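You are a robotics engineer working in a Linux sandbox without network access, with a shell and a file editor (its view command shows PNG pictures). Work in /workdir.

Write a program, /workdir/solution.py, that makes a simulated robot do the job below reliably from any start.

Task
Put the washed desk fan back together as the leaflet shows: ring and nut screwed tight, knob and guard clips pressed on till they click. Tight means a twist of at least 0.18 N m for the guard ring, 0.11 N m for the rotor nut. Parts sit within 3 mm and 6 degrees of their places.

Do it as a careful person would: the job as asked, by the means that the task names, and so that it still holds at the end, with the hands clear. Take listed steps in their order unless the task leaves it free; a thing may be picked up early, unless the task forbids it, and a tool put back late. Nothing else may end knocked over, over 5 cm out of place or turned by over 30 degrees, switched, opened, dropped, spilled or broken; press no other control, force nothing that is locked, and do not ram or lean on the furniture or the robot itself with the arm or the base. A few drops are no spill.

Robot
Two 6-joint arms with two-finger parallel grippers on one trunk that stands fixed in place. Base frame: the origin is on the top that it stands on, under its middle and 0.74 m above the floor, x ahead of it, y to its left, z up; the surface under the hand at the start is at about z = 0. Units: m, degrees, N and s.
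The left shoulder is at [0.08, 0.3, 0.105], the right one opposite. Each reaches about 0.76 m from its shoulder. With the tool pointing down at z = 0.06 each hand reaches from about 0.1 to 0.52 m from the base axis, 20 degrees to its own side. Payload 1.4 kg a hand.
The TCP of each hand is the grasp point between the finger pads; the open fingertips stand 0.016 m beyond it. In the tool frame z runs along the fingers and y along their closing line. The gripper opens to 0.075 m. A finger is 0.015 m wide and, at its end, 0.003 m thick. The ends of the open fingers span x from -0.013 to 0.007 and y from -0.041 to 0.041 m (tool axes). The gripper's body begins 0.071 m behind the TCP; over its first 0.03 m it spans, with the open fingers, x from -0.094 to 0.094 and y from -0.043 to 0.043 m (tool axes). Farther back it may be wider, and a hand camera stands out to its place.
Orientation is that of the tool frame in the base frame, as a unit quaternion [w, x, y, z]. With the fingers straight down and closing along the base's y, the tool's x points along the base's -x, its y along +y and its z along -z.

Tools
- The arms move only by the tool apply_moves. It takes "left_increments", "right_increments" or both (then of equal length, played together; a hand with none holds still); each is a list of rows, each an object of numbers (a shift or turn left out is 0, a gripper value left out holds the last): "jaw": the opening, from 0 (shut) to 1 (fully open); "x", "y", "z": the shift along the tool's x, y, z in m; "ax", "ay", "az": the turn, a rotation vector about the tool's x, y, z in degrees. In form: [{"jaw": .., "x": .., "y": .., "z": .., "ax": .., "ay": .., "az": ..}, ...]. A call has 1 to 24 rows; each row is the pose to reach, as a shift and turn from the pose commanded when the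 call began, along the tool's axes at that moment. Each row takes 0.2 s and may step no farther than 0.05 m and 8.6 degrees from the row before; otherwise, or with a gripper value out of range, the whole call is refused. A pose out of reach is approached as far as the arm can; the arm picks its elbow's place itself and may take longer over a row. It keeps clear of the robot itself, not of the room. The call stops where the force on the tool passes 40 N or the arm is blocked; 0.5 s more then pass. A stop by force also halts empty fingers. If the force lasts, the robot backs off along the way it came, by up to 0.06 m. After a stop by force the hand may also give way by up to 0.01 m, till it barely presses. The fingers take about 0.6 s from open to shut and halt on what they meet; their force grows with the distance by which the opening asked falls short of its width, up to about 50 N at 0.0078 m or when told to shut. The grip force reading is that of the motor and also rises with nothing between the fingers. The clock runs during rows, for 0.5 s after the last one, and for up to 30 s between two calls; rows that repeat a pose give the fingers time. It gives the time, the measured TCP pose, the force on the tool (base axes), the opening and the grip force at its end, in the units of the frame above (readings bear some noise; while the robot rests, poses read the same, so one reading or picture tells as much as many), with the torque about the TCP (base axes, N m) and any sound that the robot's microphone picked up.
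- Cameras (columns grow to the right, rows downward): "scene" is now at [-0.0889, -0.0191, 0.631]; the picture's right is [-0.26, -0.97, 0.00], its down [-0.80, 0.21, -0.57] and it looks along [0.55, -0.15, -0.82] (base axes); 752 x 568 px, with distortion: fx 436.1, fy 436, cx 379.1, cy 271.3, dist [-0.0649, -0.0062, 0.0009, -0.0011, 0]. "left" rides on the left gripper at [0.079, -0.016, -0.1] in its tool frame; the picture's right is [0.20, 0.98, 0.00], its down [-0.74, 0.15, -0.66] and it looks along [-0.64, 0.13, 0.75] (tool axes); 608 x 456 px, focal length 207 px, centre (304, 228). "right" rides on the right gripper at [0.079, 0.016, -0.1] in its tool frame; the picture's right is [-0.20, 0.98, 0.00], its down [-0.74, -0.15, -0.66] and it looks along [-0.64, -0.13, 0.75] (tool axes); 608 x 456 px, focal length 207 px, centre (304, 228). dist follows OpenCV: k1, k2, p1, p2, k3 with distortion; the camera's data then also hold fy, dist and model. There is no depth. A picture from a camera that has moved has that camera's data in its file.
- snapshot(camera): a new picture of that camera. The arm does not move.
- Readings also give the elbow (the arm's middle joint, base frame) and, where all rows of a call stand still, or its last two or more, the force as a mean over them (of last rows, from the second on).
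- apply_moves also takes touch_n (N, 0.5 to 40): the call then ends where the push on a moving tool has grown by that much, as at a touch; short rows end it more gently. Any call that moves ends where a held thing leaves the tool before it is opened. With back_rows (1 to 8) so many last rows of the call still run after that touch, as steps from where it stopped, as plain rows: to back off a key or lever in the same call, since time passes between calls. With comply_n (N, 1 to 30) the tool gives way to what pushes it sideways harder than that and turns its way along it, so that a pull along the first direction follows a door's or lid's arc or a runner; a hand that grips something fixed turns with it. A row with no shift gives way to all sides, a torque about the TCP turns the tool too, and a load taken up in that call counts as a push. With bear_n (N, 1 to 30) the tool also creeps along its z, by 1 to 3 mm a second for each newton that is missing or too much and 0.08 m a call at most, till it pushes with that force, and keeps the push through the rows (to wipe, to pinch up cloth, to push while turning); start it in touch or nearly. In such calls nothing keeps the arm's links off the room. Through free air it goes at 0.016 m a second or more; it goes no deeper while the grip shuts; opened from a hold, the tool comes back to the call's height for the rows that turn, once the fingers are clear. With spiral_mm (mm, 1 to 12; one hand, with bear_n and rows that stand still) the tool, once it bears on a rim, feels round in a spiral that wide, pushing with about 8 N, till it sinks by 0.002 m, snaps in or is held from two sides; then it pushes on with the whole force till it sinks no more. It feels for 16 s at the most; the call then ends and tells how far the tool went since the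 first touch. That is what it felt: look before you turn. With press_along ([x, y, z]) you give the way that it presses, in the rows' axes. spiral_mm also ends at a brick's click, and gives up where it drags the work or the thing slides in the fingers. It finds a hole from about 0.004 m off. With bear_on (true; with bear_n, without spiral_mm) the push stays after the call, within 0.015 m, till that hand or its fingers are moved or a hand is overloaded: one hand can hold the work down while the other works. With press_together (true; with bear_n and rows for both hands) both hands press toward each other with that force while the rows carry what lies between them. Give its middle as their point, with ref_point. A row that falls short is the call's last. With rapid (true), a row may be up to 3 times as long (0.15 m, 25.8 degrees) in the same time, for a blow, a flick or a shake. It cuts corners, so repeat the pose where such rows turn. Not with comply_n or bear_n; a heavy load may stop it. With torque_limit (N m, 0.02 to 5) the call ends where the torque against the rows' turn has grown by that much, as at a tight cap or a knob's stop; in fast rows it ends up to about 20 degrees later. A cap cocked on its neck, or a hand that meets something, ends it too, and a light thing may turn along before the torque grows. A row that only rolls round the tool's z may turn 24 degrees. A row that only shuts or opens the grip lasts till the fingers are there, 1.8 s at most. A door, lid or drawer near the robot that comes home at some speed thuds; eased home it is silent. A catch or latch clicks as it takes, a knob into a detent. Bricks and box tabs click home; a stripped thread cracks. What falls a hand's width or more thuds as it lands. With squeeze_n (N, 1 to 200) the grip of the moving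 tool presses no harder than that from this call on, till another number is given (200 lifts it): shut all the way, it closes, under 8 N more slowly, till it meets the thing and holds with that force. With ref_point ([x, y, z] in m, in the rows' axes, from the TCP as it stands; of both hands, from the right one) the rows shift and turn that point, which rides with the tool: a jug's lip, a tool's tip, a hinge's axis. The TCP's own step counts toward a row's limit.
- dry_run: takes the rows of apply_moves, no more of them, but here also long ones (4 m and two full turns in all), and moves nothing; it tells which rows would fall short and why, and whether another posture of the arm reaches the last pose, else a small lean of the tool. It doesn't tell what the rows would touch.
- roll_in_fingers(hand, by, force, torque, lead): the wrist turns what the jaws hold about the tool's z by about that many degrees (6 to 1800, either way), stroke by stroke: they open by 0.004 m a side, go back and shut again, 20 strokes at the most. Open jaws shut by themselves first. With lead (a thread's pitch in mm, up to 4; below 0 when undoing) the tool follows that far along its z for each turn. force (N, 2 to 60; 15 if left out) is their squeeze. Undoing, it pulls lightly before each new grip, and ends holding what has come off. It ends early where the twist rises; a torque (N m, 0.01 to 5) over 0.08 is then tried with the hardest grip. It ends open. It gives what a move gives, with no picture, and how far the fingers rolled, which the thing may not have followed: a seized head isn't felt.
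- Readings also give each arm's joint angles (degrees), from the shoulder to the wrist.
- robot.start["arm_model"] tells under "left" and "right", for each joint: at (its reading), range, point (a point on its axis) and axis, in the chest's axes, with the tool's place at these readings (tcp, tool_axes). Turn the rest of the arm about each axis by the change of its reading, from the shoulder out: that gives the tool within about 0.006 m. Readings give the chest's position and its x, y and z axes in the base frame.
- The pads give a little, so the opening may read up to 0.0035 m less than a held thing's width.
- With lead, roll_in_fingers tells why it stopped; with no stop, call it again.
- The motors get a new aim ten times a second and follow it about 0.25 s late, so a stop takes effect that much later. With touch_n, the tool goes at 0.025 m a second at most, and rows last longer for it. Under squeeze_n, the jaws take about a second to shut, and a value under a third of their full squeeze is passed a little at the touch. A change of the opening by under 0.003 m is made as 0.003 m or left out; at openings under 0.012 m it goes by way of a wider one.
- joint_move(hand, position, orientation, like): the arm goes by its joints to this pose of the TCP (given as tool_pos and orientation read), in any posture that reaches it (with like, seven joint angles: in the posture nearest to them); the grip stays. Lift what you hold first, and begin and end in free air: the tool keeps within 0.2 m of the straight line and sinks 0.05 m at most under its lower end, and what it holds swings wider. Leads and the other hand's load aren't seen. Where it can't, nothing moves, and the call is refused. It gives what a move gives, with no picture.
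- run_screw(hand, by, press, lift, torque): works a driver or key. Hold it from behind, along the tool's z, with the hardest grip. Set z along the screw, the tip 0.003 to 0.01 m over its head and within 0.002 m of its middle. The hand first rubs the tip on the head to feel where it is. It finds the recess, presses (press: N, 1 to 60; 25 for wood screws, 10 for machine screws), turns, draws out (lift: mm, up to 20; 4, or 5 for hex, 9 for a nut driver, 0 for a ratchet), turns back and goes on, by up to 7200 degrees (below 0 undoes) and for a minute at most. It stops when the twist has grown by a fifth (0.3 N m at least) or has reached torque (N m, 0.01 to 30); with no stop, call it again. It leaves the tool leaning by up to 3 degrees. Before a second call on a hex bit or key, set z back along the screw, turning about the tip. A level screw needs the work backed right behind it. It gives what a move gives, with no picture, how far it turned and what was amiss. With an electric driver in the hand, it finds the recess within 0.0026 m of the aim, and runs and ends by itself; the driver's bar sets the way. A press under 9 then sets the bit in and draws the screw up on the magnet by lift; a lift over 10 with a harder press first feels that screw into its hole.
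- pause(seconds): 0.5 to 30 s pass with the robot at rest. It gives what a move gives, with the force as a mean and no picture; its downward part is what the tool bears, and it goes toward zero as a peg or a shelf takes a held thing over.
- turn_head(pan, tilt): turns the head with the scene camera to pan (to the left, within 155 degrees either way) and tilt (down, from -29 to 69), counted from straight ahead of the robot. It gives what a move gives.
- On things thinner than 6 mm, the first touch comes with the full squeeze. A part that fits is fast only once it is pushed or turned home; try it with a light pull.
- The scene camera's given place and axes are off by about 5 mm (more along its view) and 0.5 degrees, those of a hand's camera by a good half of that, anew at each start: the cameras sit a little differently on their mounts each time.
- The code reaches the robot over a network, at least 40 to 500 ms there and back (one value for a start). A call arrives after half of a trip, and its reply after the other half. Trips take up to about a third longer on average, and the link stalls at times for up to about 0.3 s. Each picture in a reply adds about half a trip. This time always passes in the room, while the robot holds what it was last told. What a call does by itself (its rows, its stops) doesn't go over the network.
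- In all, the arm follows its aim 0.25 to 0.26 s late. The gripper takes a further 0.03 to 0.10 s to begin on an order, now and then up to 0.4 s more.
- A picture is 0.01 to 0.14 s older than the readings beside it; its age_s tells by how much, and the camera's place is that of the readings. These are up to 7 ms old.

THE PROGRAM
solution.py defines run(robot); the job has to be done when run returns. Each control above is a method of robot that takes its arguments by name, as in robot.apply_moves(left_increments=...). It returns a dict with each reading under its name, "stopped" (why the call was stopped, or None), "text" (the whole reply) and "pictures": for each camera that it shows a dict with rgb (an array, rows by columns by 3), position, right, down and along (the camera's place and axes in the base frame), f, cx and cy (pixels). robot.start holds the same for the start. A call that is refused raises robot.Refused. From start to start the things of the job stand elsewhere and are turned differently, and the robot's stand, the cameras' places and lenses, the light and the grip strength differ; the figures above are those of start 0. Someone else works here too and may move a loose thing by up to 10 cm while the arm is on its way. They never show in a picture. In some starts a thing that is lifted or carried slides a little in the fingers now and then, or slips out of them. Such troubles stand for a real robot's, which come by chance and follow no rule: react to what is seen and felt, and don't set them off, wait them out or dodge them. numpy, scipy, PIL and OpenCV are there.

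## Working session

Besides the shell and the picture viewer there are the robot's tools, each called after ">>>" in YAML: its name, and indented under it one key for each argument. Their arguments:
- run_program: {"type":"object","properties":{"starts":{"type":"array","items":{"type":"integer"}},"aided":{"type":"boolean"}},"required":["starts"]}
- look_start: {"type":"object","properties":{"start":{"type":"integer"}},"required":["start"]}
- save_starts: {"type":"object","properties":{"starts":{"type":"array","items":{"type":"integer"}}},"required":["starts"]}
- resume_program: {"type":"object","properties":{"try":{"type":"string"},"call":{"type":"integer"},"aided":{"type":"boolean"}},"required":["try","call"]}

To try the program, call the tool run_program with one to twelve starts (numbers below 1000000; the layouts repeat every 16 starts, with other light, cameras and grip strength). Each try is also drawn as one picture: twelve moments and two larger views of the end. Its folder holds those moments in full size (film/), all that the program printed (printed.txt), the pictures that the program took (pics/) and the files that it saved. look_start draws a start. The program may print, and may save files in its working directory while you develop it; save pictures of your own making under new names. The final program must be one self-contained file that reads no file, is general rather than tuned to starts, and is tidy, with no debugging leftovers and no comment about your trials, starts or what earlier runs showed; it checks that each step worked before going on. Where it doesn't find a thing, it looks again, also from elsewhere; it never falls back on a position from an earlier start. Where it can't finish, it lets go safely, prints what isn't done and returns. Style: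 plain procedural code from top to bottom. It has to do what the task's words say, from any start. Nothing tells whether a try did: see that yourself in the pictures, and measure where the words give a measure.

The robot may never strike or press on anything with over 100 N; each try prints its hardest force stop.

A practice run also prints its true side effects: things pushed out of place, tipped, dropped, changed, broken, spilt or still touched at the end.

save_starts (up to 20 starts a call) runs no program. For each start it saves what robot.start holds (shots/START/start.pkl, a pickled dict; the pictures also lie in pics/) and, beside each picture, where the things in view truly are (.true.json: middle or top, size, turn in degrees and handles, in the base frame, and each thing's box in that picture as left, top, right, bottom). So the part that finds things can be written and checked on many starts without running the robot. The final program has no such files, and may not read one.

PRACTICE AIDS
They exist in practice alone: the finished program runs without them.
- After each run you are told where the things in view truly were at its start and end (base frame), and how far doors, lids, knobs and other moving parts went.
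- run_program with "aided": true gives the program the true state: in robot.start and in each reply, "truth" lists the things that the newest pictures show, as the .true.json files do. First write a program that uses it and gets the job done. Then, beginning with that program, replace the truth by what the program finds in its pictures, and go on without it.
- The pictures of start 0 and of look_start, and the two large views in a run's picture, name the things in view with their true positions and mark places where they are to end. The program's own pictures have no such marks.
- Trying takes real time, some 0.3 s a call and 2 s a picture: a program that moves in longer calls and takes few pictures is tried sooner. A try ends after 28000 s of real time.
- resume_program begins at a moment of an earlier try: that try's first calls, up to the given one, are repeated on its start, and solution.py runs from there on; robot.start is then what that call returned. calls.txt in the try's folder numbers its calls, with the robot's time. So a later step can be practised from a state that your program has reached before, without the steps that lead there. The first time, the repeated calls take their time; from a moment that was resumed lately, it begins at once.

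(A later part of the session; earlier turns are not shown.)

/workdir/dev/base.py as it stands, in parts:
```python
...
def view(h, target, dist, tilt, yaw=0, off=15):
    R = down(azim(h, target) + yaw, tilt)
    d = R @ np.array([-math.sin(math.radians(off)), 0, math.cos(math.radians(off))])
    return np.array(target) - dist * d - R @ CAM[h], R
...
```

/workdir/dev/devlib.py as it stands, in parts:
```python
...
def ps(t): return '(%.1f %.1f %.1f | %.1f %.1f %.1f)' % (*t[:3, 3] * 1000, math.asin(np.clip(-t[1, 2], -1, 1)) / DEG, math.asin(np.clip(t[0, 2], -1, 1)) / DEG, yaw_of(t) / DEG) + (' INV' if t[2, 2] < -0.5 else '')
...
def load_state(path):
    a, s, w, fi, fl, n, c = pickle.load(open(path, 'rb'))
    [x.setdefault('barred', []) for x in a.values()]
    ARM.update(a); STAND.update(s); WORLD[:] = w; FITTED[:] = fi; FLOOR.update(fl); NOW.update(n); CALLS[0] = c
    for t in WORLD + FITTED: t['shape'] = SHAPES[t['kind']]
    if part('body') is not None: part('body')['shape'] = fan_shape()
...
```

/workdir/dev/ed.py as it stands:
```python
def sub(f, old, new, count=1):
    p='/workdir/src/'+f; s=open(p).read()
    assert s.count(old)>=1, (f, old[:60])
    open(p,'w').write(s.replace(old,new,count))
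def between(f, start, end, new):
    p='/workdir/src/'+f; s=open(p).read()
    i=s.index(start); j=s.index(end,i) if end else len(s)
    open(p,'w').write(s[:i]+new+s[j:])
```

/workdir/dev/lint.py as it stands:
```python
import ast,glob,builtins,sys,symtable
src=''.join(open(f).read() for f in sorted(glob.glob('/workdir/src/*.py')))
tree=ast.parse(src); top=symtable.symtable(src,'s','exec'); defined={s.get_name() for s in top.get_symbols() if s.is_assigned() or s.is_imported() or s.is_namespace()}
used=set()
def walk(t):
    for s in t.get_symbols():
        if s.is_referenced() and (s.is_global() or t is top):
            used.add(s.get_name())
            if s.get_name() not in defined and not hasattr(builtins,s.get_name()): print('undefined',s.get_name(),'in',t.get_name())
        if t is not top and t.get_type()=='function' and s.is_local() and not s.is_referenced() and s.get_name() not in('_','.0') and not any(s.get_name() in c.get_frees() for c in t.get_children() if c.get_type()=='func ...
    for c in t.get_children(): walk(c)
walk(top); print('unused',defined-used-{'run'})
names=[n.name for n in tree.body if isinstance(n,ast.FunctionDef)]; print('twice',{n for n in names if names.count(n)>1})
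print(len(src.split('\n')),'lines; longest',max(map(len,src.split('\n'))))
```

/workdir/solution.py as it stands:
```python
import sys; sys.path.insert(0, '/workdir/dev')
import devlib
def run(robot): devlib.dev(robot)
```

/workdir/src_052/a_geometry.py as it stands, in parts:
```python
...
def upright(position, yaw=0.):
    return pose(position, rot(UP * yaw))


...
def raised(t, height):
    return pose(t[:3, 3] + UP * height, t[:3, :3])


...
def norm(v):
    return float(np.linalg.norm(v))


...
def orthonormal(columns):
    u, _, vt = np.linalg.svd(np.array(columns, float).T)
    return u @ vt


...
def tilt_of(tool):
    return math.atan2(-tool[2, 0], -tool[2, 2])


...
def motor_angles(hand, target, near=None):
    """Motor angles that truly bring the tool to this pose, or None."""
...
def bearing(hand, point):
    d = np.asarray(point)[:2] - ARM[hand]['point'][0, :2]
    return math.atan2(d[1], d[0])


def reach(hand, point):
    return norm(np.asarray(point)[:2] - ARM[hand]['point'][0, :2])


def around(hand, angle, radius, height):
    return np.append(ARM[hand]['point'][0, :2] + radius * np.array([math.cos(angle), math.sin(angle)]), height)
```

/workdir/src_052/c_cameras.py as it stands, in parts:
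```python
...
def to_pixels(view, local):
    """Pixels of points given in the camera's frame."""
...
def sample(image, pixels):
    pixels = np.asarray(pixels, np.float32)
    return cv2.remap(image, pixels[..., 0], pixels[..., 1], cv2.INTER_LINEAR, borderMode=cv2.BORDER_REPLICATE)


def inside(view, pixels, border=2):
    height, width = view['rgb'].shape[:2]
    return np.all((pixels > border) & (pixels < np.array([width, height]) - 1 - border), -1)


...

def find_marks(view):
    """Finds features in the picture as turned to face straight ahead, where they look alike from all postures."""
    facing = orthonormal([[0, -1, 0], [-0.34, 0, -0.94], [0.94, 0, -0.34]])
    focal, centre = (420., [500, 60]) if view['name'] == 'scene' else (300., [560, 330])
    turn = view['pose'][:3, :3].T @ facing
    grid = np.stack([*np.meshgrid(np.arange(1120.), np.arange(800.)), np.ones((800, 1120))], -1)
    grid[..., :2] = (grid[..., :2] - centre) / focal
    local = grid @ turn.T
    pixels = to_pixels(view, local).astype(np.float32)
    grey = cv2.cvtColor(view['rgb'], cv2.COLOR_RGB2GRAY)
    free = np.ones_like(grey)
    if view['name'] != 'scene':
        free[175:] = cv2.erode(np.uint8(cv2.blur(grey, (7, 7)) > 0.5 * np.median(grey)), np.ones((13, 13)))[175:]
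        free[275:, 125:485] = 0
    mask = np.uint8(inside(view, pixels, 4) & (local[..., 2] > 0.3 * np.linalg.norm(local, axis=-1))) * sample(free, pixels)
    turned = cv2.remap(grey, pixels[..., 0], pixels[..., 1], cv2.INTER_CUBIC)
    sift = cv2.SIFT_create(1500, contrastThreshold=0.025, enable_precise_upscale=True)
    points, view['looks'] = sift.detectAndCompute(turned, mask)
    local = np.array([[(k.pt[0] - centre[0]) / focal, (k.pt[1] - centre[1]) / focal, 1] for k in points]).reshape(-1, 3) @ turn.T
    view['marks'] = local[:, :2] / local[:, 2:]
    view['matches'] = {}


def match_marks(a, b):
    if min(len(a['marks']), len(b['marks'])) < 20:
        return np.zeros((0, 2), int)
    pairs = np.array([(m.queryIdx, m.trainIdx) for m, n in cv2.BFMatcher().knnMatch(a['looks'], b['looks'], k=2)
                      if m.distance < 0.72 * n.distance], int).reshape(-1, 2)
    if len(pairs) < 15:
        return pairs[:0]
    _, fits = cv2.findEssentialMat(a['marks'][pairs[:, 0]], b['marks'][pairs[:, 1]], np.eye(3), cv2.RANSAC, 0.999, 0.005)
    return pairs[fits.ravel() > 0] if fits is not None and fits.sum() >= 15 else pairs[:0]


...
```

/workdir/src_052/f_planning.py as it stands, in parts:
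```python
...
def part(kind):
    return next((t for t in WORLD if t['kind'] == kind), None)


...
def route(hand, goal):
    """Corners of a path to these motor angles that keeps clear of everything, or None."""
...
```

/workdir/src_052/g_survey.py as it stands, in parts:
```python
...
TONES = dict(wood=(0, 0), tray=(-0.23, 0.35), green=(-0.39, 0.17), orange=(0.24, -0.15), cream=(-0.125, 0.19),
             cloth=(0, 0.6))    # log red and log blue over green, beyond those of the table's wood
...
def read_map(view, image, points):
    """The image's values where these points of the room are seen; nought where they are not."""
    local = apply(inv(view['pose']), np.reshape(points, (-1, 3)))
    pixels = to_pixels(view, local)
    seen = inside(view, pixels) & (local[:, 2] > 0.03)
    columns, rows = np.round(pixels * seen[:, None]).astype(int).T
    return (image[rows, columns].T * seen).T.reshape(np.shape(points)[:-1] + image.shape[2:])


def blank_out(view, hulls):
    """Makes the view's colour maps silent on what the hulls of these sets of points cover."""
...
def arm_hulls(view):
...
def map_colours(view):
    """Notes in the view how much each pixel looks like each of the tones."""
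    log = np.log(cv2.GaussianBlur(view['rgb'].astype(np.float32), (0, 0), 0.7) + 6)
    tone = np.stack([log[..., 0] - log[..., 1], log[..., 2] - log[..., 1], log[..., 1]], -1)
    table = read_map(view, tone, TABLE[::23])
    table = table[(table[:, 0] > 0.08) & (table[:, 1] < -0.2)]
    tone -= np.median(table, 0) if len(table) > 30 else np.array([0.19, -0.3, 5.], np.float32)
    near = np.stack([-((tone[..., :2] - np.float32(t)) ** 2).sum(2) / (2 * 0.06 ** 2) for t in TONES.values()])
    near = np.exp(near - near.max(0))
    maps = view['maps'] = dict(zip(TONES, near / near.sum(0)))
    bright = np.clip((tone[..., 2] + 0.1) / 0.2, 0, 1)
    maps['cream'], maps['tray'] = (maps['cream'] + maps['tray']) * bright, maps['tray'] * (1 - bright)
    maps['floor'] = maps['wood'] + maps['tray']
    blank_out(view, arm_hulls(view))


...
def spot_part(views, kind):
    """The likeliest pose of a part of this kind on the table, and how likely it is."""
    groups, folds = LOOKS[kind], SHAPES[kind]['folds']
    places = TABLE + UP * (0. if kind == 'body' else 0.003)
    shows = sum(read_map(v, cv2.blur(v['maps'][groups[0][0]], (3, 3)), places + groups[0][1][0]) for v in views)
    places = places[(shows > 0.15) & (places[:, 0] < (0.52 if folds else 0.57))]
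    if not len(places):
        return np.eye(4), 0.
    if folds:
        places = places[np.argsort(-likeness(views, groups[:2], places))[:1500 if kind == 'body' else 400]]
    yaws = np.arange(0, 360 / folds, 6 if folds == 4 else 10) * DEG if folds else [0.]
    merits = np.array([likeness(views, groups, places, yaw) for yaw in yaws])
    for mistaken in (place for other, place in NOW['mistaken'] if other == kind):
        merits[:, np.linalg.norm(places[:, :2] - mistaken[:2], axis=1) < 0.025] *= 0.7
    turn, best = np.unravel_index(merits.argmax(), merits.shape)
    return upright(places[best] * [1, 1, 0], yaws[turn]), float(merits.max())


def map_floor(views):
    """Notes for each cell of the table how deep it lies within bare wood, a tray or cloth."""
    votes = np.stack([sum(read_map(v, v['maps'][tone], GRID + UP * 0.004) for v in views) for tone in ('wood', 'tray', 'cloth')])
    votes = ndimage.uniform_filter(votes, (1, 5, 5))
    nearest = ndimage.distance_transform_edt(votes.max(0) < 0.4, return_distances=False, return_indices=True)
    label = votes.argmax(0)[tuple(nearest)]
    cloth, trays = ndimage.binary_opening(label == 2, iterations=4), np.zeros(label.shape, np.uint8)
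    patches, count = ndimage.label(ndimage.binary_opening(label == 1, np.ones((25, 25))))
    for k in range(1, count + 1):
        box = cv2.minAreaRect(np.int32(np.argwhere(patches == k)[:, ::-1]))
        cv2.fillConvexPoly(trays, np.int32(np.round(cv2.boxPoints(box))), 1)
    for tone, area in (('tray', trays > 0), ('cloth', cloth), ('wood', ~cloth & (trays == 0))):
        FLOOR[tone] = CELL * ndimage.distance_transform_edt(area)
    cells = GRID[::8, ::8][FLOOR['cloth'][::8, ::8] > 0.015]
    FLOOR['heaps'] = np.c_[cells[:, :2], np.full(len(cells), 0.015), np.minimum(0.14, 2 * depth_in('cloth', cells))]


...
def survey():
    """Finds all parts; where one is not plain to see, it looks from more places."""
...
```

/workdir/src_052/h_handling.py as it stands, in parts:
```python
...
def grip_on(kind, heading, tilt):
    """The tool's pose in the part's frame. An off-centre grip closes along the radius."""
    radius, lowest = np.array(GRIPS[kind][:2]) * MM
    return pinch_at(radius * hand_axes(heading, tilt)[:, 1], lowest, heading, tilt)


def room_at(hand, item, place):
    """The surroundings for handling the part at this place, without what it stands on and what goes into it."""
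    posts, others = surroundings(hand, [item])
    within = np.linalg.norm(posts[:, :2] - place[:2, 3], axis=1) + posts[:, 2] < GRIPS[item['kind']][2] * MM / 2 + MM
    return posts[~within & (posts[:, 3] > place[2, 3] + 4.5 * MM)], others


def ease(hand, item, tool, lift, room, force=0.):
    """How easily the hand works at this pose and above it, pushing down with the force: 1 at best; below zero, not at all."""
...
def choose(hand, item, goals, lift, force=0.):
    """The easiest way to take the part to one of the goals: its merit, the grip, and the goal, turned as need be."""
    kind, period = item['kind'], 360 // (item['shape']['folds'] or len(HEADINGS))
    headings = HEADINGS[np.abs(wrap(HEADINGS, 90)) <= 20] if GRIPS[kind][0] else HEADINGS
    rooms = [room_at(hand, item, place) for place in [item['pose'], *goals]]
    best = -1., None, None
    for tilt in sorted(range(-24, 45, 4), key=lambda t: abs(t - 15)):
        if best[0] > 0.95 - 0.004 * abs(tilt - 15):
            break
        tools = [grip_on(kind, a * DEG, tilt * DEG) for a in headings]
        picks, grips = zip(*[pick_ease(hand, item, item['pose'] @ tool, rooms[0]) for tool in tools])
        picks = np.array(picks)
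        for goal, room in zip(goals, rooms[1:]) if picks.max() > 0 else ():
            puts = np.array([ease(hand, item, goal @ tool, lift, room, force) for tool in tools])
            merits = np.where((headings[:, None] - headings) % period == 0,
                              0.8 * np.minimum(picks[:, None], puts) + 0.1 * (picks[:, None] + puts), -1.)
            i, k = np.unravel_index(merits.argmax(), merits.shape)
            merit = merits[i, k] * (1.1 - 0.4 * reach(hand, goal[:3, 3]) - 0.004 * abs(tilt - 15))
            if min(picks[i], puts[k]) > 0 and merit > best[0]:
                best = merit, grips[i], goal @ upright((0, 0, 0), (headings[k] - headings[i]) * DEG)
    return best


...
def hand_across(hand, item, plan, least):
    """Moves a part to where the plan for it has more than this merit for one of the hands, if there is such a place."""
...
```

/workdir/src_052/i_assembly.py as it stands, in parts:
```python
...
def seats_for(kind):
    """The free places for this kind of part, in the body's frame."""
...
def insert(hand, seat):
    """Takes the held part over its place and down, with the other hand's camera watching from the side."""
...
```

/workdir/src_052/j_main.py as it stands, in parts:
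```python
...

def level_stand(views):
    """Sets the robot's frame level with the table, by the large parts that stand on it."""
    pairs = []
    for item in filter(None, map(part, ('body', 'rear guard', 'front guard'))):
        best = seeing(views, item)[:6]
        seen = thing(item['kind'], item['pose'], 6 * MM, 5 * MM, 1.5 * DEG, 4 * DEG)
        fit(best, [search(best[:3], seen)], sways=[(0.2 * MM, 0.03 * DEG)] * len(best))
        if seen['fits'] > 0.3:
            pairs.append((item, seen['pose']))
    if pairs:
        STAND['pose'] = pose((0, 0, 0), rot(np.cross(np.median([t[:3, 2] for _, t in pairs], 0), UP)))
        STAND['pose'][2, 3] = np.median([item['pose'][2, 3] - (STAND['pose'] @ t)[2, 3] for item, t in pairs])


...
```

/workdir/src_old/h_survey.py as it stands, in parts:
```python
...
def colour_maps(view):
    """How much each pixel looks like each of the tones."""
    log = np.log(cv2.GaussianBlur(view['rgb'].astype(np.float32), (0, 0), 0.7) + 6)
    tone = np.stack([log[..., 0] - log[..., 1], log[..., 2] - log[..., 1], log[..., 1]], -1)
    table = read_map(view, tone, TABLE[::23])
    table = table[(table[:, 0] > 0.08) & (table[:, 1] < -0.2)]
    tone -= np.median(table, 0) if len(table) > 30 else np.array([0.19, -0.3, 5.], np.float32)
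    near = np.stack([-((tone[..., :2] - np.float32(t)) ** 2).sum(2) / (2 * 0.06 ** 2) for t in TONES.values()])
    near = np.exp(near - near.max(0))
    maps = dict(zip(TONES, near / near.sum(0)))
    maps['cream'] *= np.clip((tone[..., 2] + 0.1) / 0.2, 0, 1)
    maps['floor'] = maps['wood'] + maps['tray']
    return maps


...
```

```bash
cd /workdir && cat > dev/t_near2.py <<'EOF'
import sys; sys.path.insert(0,'/workdir/dev')
from devlib import *
load_state('/workdir/runs/053_start237/ck_798.pkl'); NOW['reply']={h+'_finger_gap':0.026 for h in HANDS}
item=min([t for t in WORLD if t['kind']=='clip'],key=lambda t:t['pose'][0,3]); FLOOR['rims']=np.zeros((0,4))
hand='right'
for kind in ('clip','knob','ring'):
 item.update(kind=kind,shape=SHAPES[kind])
 for r in (0.08,0.09,0.10,0.11,0.12,0.13,0.14,0.15):
  item['pose']=upright(around(hand,-0.15,r,0.003)); room=room_at(hand,item,item['pose']); out=[]
  for tilt in (-36,-32,-28,-24,-20,-12,0):
    best=max((ease(hand,item,item['pose']@grip_on(kind,bearing(hand,item['pose'][:3,3])+aside*DEG,tilt*DEG),0.04,room),aside) for aside in range(-90,91,10))
    out.append('%d: %.2f@%d'%(tilt,*best))
  print(kind,r,' | '.join(out))
EOF
OMP_NUM_THREADS=1 python dev/t_near2.py; grep -h "^\[.*T(" runs/04[5-9]*/log.txt runs/053*/log.txt | head -0; for r in 045_157 047_172 047_173 047_175 048_165 048_166 048_171 049_174 049_180 053_235 053_237 053_238 053_234; do f=runs/${r/_/_start}/log.txt; n=$(grep -n "TROUBLE.*\(moved\|not where it was seen\)" $f | head -1 | cut -d: -f1); echo "$r $(head -n $((n+1)) $f | grep examine | tail -1 | sed 's/.*examine//; s/|.*T(/ T(/; s/|.*//') -> $(tail -n +$((n+2)) $f | grep examine | head -1 | sed 's/.*T(/T(/; s/|.*//')"; done
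```

```text
clip 0.08 -36: -1.00@90 | -32: -1.00@90 | -28: -1.00@90 | -24: -1.00@90 | -20: -1.00@90 | -12: -1.00@90 | 0: -1.00@90
clip 0.09 -36: 0.07@-40 | -32: -1.00@90 | -28: -1.00@90 | -24: -1.00@90 | -20: -1.00@90 | -12: -1.00@90 | 0: -1.00@90
clip 0.1 -36: 0.23@-20 | -32: 0.45@-30 | -28: 0.40@-40 | -24: 0.20@-40 | -20: -1.00@90 | -12: -1.00@90 | 0: -1.00@90
clip 0.11 -36: 0.24@0 | -32: 0.47@-10 | -28: 0.68@-30 | -24: 0.74@-40 | -20: 0.55@-40 | -12: -1.00@90 | 0: -1.00@90
clip 0.12 -36: 0.24@0 | -32: 0.47@0 | -28: 0.69@-10 | -24: 0.89@-30 | -20: 0.95@-40 | -12: 0.64@-40 | 0: -1.00@90
clip 0.13 -36: 0.24@0 | -32: 0.47@0 | -28: 0.70@0 | -24: 0.91@-10 | -20: 0.96@-30 | -12: 0.95@-40 | 0: 0.36@-40
clip 0.14 -36: 0.24@0 | -32: 0.47@0 | -28: 0.70@0 | -24: 0.92@0 | -20: 0.99@-10 | -12: 0.96@-30 | 0: 0.89@-50
clip 0.15 -36: 0.24@0 | -32: 0.47@0 | -28: 0.70@0 | -24: 0.92@0 | -20: 1.00@0 | -12: 0.98@-20 | 0: 0.95@-40
knob 0.08 -36: -1.00@90 | -32: -1.00@90 | -28: -1.00@90 | -24: -1.00@90 | -20: -1.00@90 | -12: -1.00@90 | 0: -1.00@90
knob 0.09 -36: 0.07@-40 | -32: -1.00@90 | -28: -1.00@90 | -24: -1.00@90 | -20: -1.00@90 | -12: -1.00@90 | 0: -1.00@90
knob 0.1 -36: 0.19@-10 | -32: 0.42@-30 | -28: 0.40@-40 | -24: 0.19@-40 | -20: -1.00@90 | -12: -1.00@90 | 0: -1.00@90
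knob 0.11 -36: 0.19@0 | -32: 0.43@-10 | -28: 0.64@-30 | -24: 0.73@-40 | -20: 0.55@-40 | -12: -1.00@90 | 0: -1.00@90
knob 0.12 -36: 0.19@0 | -32: 0.43@0 | -28: 0.65@-10 | -24: 0.85@-30 | -20: 0.95@-40 | -12: 0.64@-40 | 0: -1.00@90
knob 0.13 -36: 0.19@0 | -32: 0.43@0 | -28: 0.66@0 | -24: 0.87@-10 | -20: 0.96@-30 | -12: 0.95@-40 | 0: 0.36@-40
knob 0.14 -36: 0.19@0 | -32: 0.43@0 | -28: 0.66@0 | -24: 0.88@0 | -20: 0.99@-10 | -12: 0.96@-30 | 0: 0.89@-50
knob 0.15 -36: 0.19@0 | -32: 0.43@0 | -28: 0.66@0 | -24: 0.88@0 | -20: 1.00@0 | -12: 0.98@-20 | 0: 0.95@-40
ring 0.08 -36: -1.00@90 | -32: -1.00@90 | -28: -1.00@90 | -24: -1.00@90 | -20: -1.00@90 | -12: -1.00@90 | 0: -1.00@90
ring 0.09 -36: 0.07@-40 | -32: -1.00@90 | -28: -1.00@90 | -24: -1.00@90 | -20: -1.00@90 | -12: -1.00@90 | 0: -1.00@90
ring 0.1 -36: 0.11@-10 | -32: 0.33@-30 | -28: 0.38@-40 | -24: -1.00@90 | -20: -1.00@90 | -12: -1.00@90 | 0: -1.00@90
ring 0.11 -36: 0.11@0 | -32: 0.34@-10 | -28: 0.55@-30 | -24: 0.72@-40 | -20: 0.54@-40 | -12: -1.00@90 | 0: -1.00@90
ring 0.12 -36: 0.11@0 | -32: 0.35@0 | -28: 0.58@0 | -24: 0.77@-30 | -20: 0.95@-40 | -12: 0.65@-40 | 0: -1.00@90
ring 0.13 -36: 0.11@0 | -32: 0.35@0 | -28: 0.58@0 | -24: 0.79@-10 | -20: 0.96@-30 | -12: 0.95@-40 | 0: 0.36@-40
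ring 0.14 -36: 0.11@0 | -32: 0.35@0 | -28: 0.58@0 | -24: 0.79@0 | -20: 0.99@-10 | -12: 0.96@-30 | 0: 0.90@-50
ring 0.15 -36: 0.11@0 | -32: 0.35@0 | -28: 0.58@0 | -24: 0.79@0 | -20: 1.00@0 | -12: 0.98@-20 | 0: 0.95@-40
045_157  left ring (474.6 362.1 4.1  T(475 365 5  -> T(501 437 5 
047_172  left clip (227.6 330.4 8.5  T(232 330 5  -> T(232 296 5 
047_173  right clip (333.7 -222.5 7.2  T(335 -222 5  -> T(265 -270 5 
047_175  left clip (267.2 245.8 6.7  T(269 245 5  -> T(229 -466 5 
048_165  left clip (302.7 355.8 5.9  T(306 355 5  -> T(368 385 5 
048_166  right clip (237.7 -604.5 6.5  T(238 -608 5  -> T(300 -589 5 
048_171  right clip (320.3 -557.9 6.0  T(322 -559 5  -> T(357 -519 5 
049_174  left rear guard (495.6 541.8 4.7  T(492 547 5  -> T(429 527 5 
049_180  left nut (334.5 416.6 5.7  T(344 414 5  -> T(376 350 5 
053_235  left nut (439.5 141.6 5.3  T(442 137 5  -> T(446 229 5 
053_237  right clip (209.4 -314.9 3.4  T(212 -313 0  -> T(161 -313 0 
053_238  left rear guard (489.1 544.7 4.3  T(492 547 5  -> T(419 486 5 
053_234  - clip (277.8 -639.2 0.1  T(366 -677 -3  -> T(366 -677 -3 
```

```bash
cd /workdir && sed -i 's/for tilt in sorted(range(-24, 45, 4), key=lambda t: abs(t - 15)):/for tilt in sorted(range(-36, 45, 4), key=lambda t: abs(t - 15)):/' src/h_handling.py && cat > dev/t_near3.py <<'EOF'
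import sys; sys.path.insert(0,'/workdir/dev')
from devlib import *
import devlib
load_state('/workdir/runs/053_start237/ck_798.pkl'); NOW['reply']={h+'_finger_gap':0.026 for h in HANDS}
item=min([t for t in WORLD if t['kind']=='clip'],key=lambda t:t['pose'][0,3]); FLOOR['rims']=np.zeros((0,4)); fan=part('body')
def pu(hand,item,grip):
    item['grip']=inv(grip); T=item['pose']@grip; print('pick',hand,'tilt %.0f'%(tilt_of(T)/DEG),'route',route(hand,motor_angles(hand,raised(T,0.035))) is not None)
def pd(hand,tools): print('put',ps(tools[0]@item['grip']))
devlib.pick_up,devlib.put_down=pu,pd
for x,y in ((0.157,-0.315),(0.15,-0.3),(0.14,-0.36),(0.13,-0.22),(0.16,0.29),(0.13,0.22)):
    item['pose']=upright((x,y,0.003)); t=time.time()
    goals=[fan['pose']@s for s in seats_for('clip')]
    plan=lambda hand:(*choose(hand,item,goals,0.03,24),hand)
    near=min(HANDS,key=lambda h:reach(h,item['pose'][:3,3]))
    print((x,y),[round(plan(h)[0],2) for h in HANDS],hand_across(near,item,plan,0.05),'%.0fs'%(time.time()-t))
EOF
OMP_NUM_THREADS=1 python dev/t_near3.py; cat dev/t_sv.py | head -30
```

```text
pick right tilt -28 route True
put (164.0 -3.0 0.0 | -0.0 0.0 30.0)
(0.157, -0.315) [-1.0, -1.0] True 5s
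(0.15, -0.3) [-1.0, -1.0] False 5s
(0.14, -0.36) [-1.0, -1.0] False 5s
pick right tilt -24 route True
put (164.0 -3.0 0.0 | -0.0 0.0 -40.0)
(0.13, -0.22) [np.float64(0.7), -1.0] True 6s
pick left tilt -32 route True
put (164.0 -3.0 0.0 | 0.0 -0.0 -50.0)
(0.16, 0.29) [-1.0, -1.0] True 5s
(0.13, 0.22) [-1.0, np.float64(0.18)] False 5s
import sys; sys.path.insert(0,'dev')
from sv import *
for n in (map(int,sys.argv[1:]) if sys.argv[1:] else (112,113,114,115,116,122,126,127)):
    V,cal,T=load_survey(n); t0=time.time(); NOW['mistaken']=[]; FITTED.clear()
    quick=[V[k] for k in (1,3,6,8,12)]
    find_parts(quick); pairs=level_stand(cal)
    for v in V: v['pose']=STAND['pose']@v['pose']
    print(n,len(V),len(cal),'stand',ps(STAND['pose']),[(round(lean_of(STAND['pose']@t)/DEG,1), round((STAND['pose']@t)[2,3]*1e3,1)) for i,t in pairs])
    for views in (quick,V):
        WORLD.clear(); find_parts(views); out=[]
        for it in WORLD:
            kind=it['kind']; m=it['merit']
            tt=[true_pose(t) for t in T if NAMES.get(t['name'])==kind]
            tp=min(tt,key=lambda p:norm(p[:2,3]-it['pose'][:2,3])); d=norm(tp[:2,3]-it['pose'][:2,3])*1e3; f=SHAPES[kind]['folds']
            out.append('%s %.2f %.0f%s'%(kind[:2],m,d,'' if abs(tp[2,3]-it['pose'][2,3])<0.0035 else '!z'))
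        print('   %.0fs'%(time.time()-t0),'|'.join(out), 'next %.2f'%spot_part(views,'clip')[1])
```

```bash
cd /workdir && python - <<'EOF'
import sys; sys.path.insert(0,'dev')
from ed import *
between('c_cameras.py', 'def find_marks(view):', 'def match_marks(a, b):', '''def find_marks(view):
    """Finds features in the picture as turned to face straight ahead, where they look alike from all postures.
    It goes tile by tile, to spare memory."""
    facing = orthonormal([[0, -1, 0], [-0.34, 0, -0.94], [0.94, 0, -0.34]])
    focal, centre = (420., [500, 60]) if view['name'] == 'scene' else (300., [560, 330])
    turn = view['pose'][:3, :3].T @ facing
    grey = cv2.cvtColor(view['rgb'], cv2.COLOR_RGB2GRAY)
    free = np.ones_like(grey)
    if view['name'] != 'scene':
        free[175:] = cv2.erode(np.uint8(cv2.blur(grey, (7, 7)) > 0.5 * np.median(grey)), np.ones((13, 13)))[175:]
        free[275:, 125:485] = 0
    sift, found, border = cv2.SIFT_create(contrastThreshold=0.025, enable_precise_upscale=True), [], 48
    tile = np.stack(np.meshgrid(np.arange(-border, 384. + border), np.arange(-border, 400. + border)), -1)
    for corner in [(x, y) for x in (-16, 368, 752) for y in (0, 400)]:
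        rays = lambda spots: (spots + corner - centre) / focal @ turn[:, :2].T + turn[:, 2]
        local = rays(tile)
        pixels = to_pixels(view, local).astype(np.float32)
        mask = np.uint8(inside(view, pixels, 4) & (local[..., 2] > 0.3 * np.linalg.norm(local, axis=-1))) * sample(free, pixels)
        mask = np.pad(mask[border:-border, border:-border], border)
        points, looks = sift.detectAndCompute(cv2.remap(grey, pixels[..., 0], pixels[..., 1], cv2.INTER_CUBIC), mask)
        found += [(k.response, rays(np.array(k.pt) - border), looks[i]) for i, k in enumerate(points)]
    found = sorted(found, key=lambda mark: -mark[0])[:1500]
    view.update(marks=np.array([ray[:2] / ray[2] for _, ray, _ in found]).reshape(-1, 2),
                looks=np.array([looks for _, _, looks in found]), matches={})


''')
sub('g_survey.py', "    maps = view['maps'] = dict(zip(TONES, near / near.sum(0)))\n", "    maps = dict(zip(TONES, near / near.sum(0)))\n")
sub('g_survey.py', "    blank_out(view, arm_hulls(view))\n", "    view['maps'] = {name: np.float16(image) for name, image in maps.items()}\n    blank_out(view, arm_hulls(view))\n")
sub('g_survey.py', "    return (image[rows, columns].T * seen).T", "    return (np.float32(image[rows, columns]).T * seen).T")
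sub('g_survey.py', "cv2.blur(v['maps'][groups[0][0]], (3, 3))", "cv2.blur(np.float32(v['maps'][groups[0][0]]), (3, 3))")
sub('j_main.py', '''    level_stand(views)
    survey()
''', '''    level_stand(views)
    views.clear()
    survey()
''')
EOF
sed -i 's/^level_stand(V); mem(.level.)/level_stand(V); V.clear(); mem("level")/' dev/t_mem.py; OMP_NUM_THREADS=1 python dev/t_mem.py 053_227; grep -n "maps" src/*.py | cut -c1-170; grep calibrate runs/053_start227/log.txt
```

```text
import       peak 94160 kB  now 94160 kB anon 45252 kB  cpu 0
load         peak 127592 kB  now 127592 kB anon 78228 kB  cpu 1
marks        peak 198884 kB  now 155668 kB anon 100048 kB  cpu 1
calibrate    peak 217624 kB  now 184396 kB anon 125552 kB  cpu 15
[154. 213. 217. 236. 156. 317. 168. 109. 261. 212. 264. 273. 238. 271. 259. 181. 237. 267. 251.] [-0.83  0.07 -0.16  2.47 -0.02 -0.19]
find         peak 256856 kB  now 256856 kB anon 197252 kB  cpu 30
level        peak 329272 kB  now 202940 kB anon 142788 kB  cpu 32
survey       peak 329272 kB  now 179812 kB anon 119660 kB  cpu 39
[('body', 0.52, array([449., -57.])), ('front guard', 0.64, array([ 452., -432.])), ('rear guard', 0.61, array([371., 384.])), ('rotor', 0.76, array([ 308., -276.])), ('ring', 0.85, array([473., 168.])), ('nut', 0.88, array([404., 189.])), ('knob', 0.67, array([242., 219.])), ('clip', 0.87, array([326., 165.])), ('clip', 0.8, array([ 332., -432.])), ('clip', 0.77, array([ 461., -306.])), ('clip', 0.6, array([ 476., -306.]))]
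src/g_survey.py:52:    """Makes the view's colour maps silent on what the hulls of these sets of points cover."""
src/g_survey.py:60:    for image in view['maps'].values():
src/g_survey.py:83:    maps = dict(zip(TONES, near / near.sum(0)))
src/g_survey.py:85:    maps['cream'], maps['tray'] = (maps['cream'] + maps['tray']) * bright, maps['tray'] * (1 - bright)
src/g_survey.py:86:    maps['floor'] = maps['wood'] + maps['tray']
src/g_survey.py:87:    view['maps'] = {name: np.float16(image) for name, image in maps.items()}
src/g_survey.py:102:        maps, votes = view['maps'], []
src/g_survey.py:104:            against = maps[groups[0][0] if colour == 'floor' else 'floor']
src/g_survey.py:105:            votes.append(read_map(view, maps[colour] - against, places[:, None] + points @ rot(UP * yaw).T))
src/g_survey.py:115:    shows = sum(read_map(v, cv2.blur(np.float32(v['maps'][groups[0][0]]), (3, 3)), places + groups[0][1][0]) for v in views)
src/g_survey.py:131:    votes = np.stack([sum(read_map(v, v['maps'][tone], GRID + UP * 0.004) for v in views) for tone in ('wood', 'tray', 'cloth')])
src/g_survey.py:163:    tray, wood = (np.array([[read_map(v, v['maps'][tone], cells + UP * z) for z in (0.002, RIM - 0.002)] for v in views])
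src/g_survey.py:178:    """Finds the loose parts in these views, and the body unless its place is sure; maps the floor round them."""
[42 71] calibrate [116 139 148 166 124 209 109  60 217 146 208 219 165 195 185 113 189 218 224]
```

```bash
cd /workdir && python - <<'EOF'
import sys; sys.path.insert(0,'dev')
from ed import *
sub('g_survey.py', """    maps = dict(zip(TONES, near / near.sum(0)))
""", """    total = near.sum(0)
    maps = view['maps'] = {name: image / total for name, image in zip(TONES, near)}
""")
sub('g_survey.py', "    view['maps'] = {name: np.float16(image) for name, image in maps.items()}\n", "")
sub('g_survey.py', "    return (np.float32(image[rows, columns]).T * seen).T", "    return (image[rows, columns].T * seen).T")
sub('g_survey.py', "cv2.blur(np.float32(v['maps'][groups[0][0]]), (3, 3))", "cv2.blur(v['maps'][groups[0][0]], (3, 3))")
sub('g_survey.py', """    map_floor(views)
    for item in found:""", """    map_floor(views)
    for view in views:
        del view['maps']
    for item in found:""")
EOF
for r in 053_227 053_235; do OMP_NUM_THREADS=1 python dev/t_mem.py $r | cut -c1-400; grep "calibrate" runs/${r/_/_start}/log.txt; done
```

```text
import       peak 94160 kB  now 94160 kB anon 45216 kB  cpu 0
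load         peak 127652 kB  now 127652 kB anon 78208 kB  cpu 1
marks        peak 198816 kB  now 155700 kB anon 100028 kB  cpu 1
calibrate    peak 215156 kB  now 200528 kB anon 141636 kB  cpu 14
[154. 213. 217. 236. 156. 317. 168. 109. 261. 212. 264. 273. 238. 271. 259. 181. 237. 267. 251.] [-0.83  0.07 -0.16  2.47 -0.02 -0.19]
find         peak 298872 kB  now 230472 kB anon 170820 kB  cpu 21
level        peak 298872 kB  now 243964 kB anon 183816 kB  cpu 22
survey       peak 298872 kB  now 196996 kB anon 136848 kB  cpu 26
[('body', 0.52, array([449., -57.])), ('front guard', 0.64, array([ 452., -432.])), ('rear guard', 0.61, array([371., 384.])), ('rotor', 0.76, array([ 308., -276.])), ('ring', 0.85, array([473., 168.])), ('nut', 0.88, array([404., 189.])), ('knob', 0.67, array([242., 219.])), ('clip', 0.87, array([326., 165.])), ('clip', 0.8, array([ 332., -432.])), ('clip', 0.77, array([ 461., -306.])), ('clip', 
[42 71] calibrate [116 139 148 166 124 209 109  60 217 146 208 219 165 195 185 113 189 218 224]
import       peak 93996 kB  now 93996 kB anon 45232 kB  cpu 0
load         peak 132068 kB  now 132068 kB anon 82768 kB  cpu 1
marks        peak 203784 kB  now 144952 kB anon 89432 kB  cpu 1
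calibrate    peak 220836 kB  now 200660 kB anon 141956 kB  cpu 13
[273. 122. 171. 390. 226. 332. 271. 127. 285. 238. 322. 274. 347. 332. 268. 254. 238. 296. 289.] [-0.38  0.06 -0.08  0.81  0.06 -1.53]
find         peak 301312 kB  now 283740 kB anon 224276 kB  cpu 20
level        peak 301312 kB  now 284288 kB anon 224276 kB  cpu 22
survey       peak 301312 kB  now 206000 kB anon 145988 kB  cpu 25
[('body', 0.77, array([362., -93.])), ('front guard', 0.61, array([ 452., -528.])), ('rear guard', 0.67, array([380., 273.])), ('rotor', 0.81, array([ 302., -372.])), ('ring', 0.78, array([485.,  72.])), ('nut', 0.86, array([437., 141.])), ('knob', 0.74, array([506., 156.])), ('clip', 0.86, array([ 218., -501.])), ('clip', 0.85, array([233., 279.])), ('clip', 0.83, array([383., 159.])), ('clip', 0
[42 62] calibrate [215  83 140 336 185 262 225  81 224 172 250 226 250 243 201 190 202 260 267]
```

```bash
cd /workdir && ls && cat dev/build.sh && python dev/lint.py | grep -v "unused local"; diff -r src_052 src
```

```text
dev
pics
runs
shots
solution.py
solution_052.py
src
src_036
src_041
src_043
src_045
src_046pre
src_047
src_048
src_049
src_052
src_old
start0
v
#!/bin/bash
cd /workdir && cat src/*.py > solution.py && python -c "import ast;ast.parse(open('solution.py').read())" && wc -l solution.py
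unused {'blade'}
twice set()
2305 lines; longest 140
diff -r src_052/c_cameras.py src/c_cameras.py
58c58,59
<     """Finds features in the picture as turned to face straight ahead, where they look alike from all postures."""
---
>     """Finds features in the picture as turned to face straight ahead, where they look alike from all postures.
>     It goes tile by tile, to spare memory."""
62,65d62
<     grid = np.stack([*np.meshgrid(np.arange(1120.), np.arange(800.)), np.ones((800, 1120))], -1)
<     grid[..., :2] = (grid[..., :2] - centre) / focal
<     local = grid @ turn.T
<     pixels = to_pixels(view, local).astype(np.float32)
71,77c68,80
<     mask = np.uint8(inside(view, pixels, 4) & (local[..., 2] > 0.3 * np.linalg.norm(local, axis=-1))) * sample(free, pixels)
<     turned = cv2.remap(grey, pixels[..., 0], pixels[..., 1], cv2.INTER_CUBIC)
<     sift = cv2.SIFT_create(1500, contrastThreshold=0.025, enable_precise_upscale=True)
<     points, view['looks'] = sift.detectAndCompute(turned, mask)
<     local = np.array([[(k.pt[0] - centre[0]) / focal, (k.pt[1] - centre[1]) / focal, 1] for k in points]).reshape(-1, 3) @ turn.T
<     view['marks'] = local[:, :2] / local[:, 2:]
<     view['matches'] = {}
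---
>     sift, found, border = cv2.SIFT_create(contrastThreshold=0.025, enable_precise_upscale=True), [], 48
>     tile = np.stack(np.meshgrid(np.arange(-border, 384. + border), np.arange(-border, 400. + border)), -1)
>     for corner in [(x, y) for x in (-16, 368, 752) for y in (0, 400)]:
>         rays = lambda spots: (spots + corner - centre) / focal @ turn[:, :2].T + turn[:, 2]
>         local = rays(tile)
>         pixels = to_pixels(view, local).astype(np.float32)
>         mask = np.uint8(inside(view, pixels, 4) & (local[..., 2] > 0.3 * np.linalg.norm(local, axis=-1))) * sample(free, pixels)
>         mask = np.pad(mask[border:-border, border:-border], border)
>         points, looks = sift.detectAndCompute(cv2.remap(grey, pixels[..., 0], pixels[..., 1], cv2.INTER_CUBIC), mask)
>         found += [(k.response, rays(np.array(k.pt) - border), looks[i]) for i, k in enumerate(points)]
>     found = sorted(found, key=lambda mark: -mark[0])[:1500]
>     view.update(marks=np.array([ray[:2] / ray[2] for _, ray, _ in found]).reshape(-1, 2),
>                 looks=np.array([looks for _, _, looks in found]), matches={})
diff -r src_052/g_survey.py src/g_survey.py
83c83,84
<     maps = view['maps'] = dict(zip(TONES, near / near.sum(0)))
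---
>     total = near.sum(0)
>     maps = view['maps'] = {name: image / total for name, image in zip(TONES, near)}
191a193,194
>     for view in views:
>         del view['maps']
diff -r src_052/h_handling.py src/h_handling.py
213c213
<     for tilt in sorted(range(-24, 45, 4), key=lambda t: abs(t - 15)):
---
>     for tilt in sorted(range(-36, 45, 4), key=lambda t: abs(t - 15)):
diff -r src_052/j_main.py src/j_main.py
54a55
>     views.clear()
```

```bash
cd /workdir && dev/build.sh && cp solution.py solution_054.py && cp -r src src_054 && free -m
```

```text
2304 solution.py
               total        used        free      shared  buff/cache   available
Mem:            3984         387        3465          13         372        3597
Swap:              0           0           0
```

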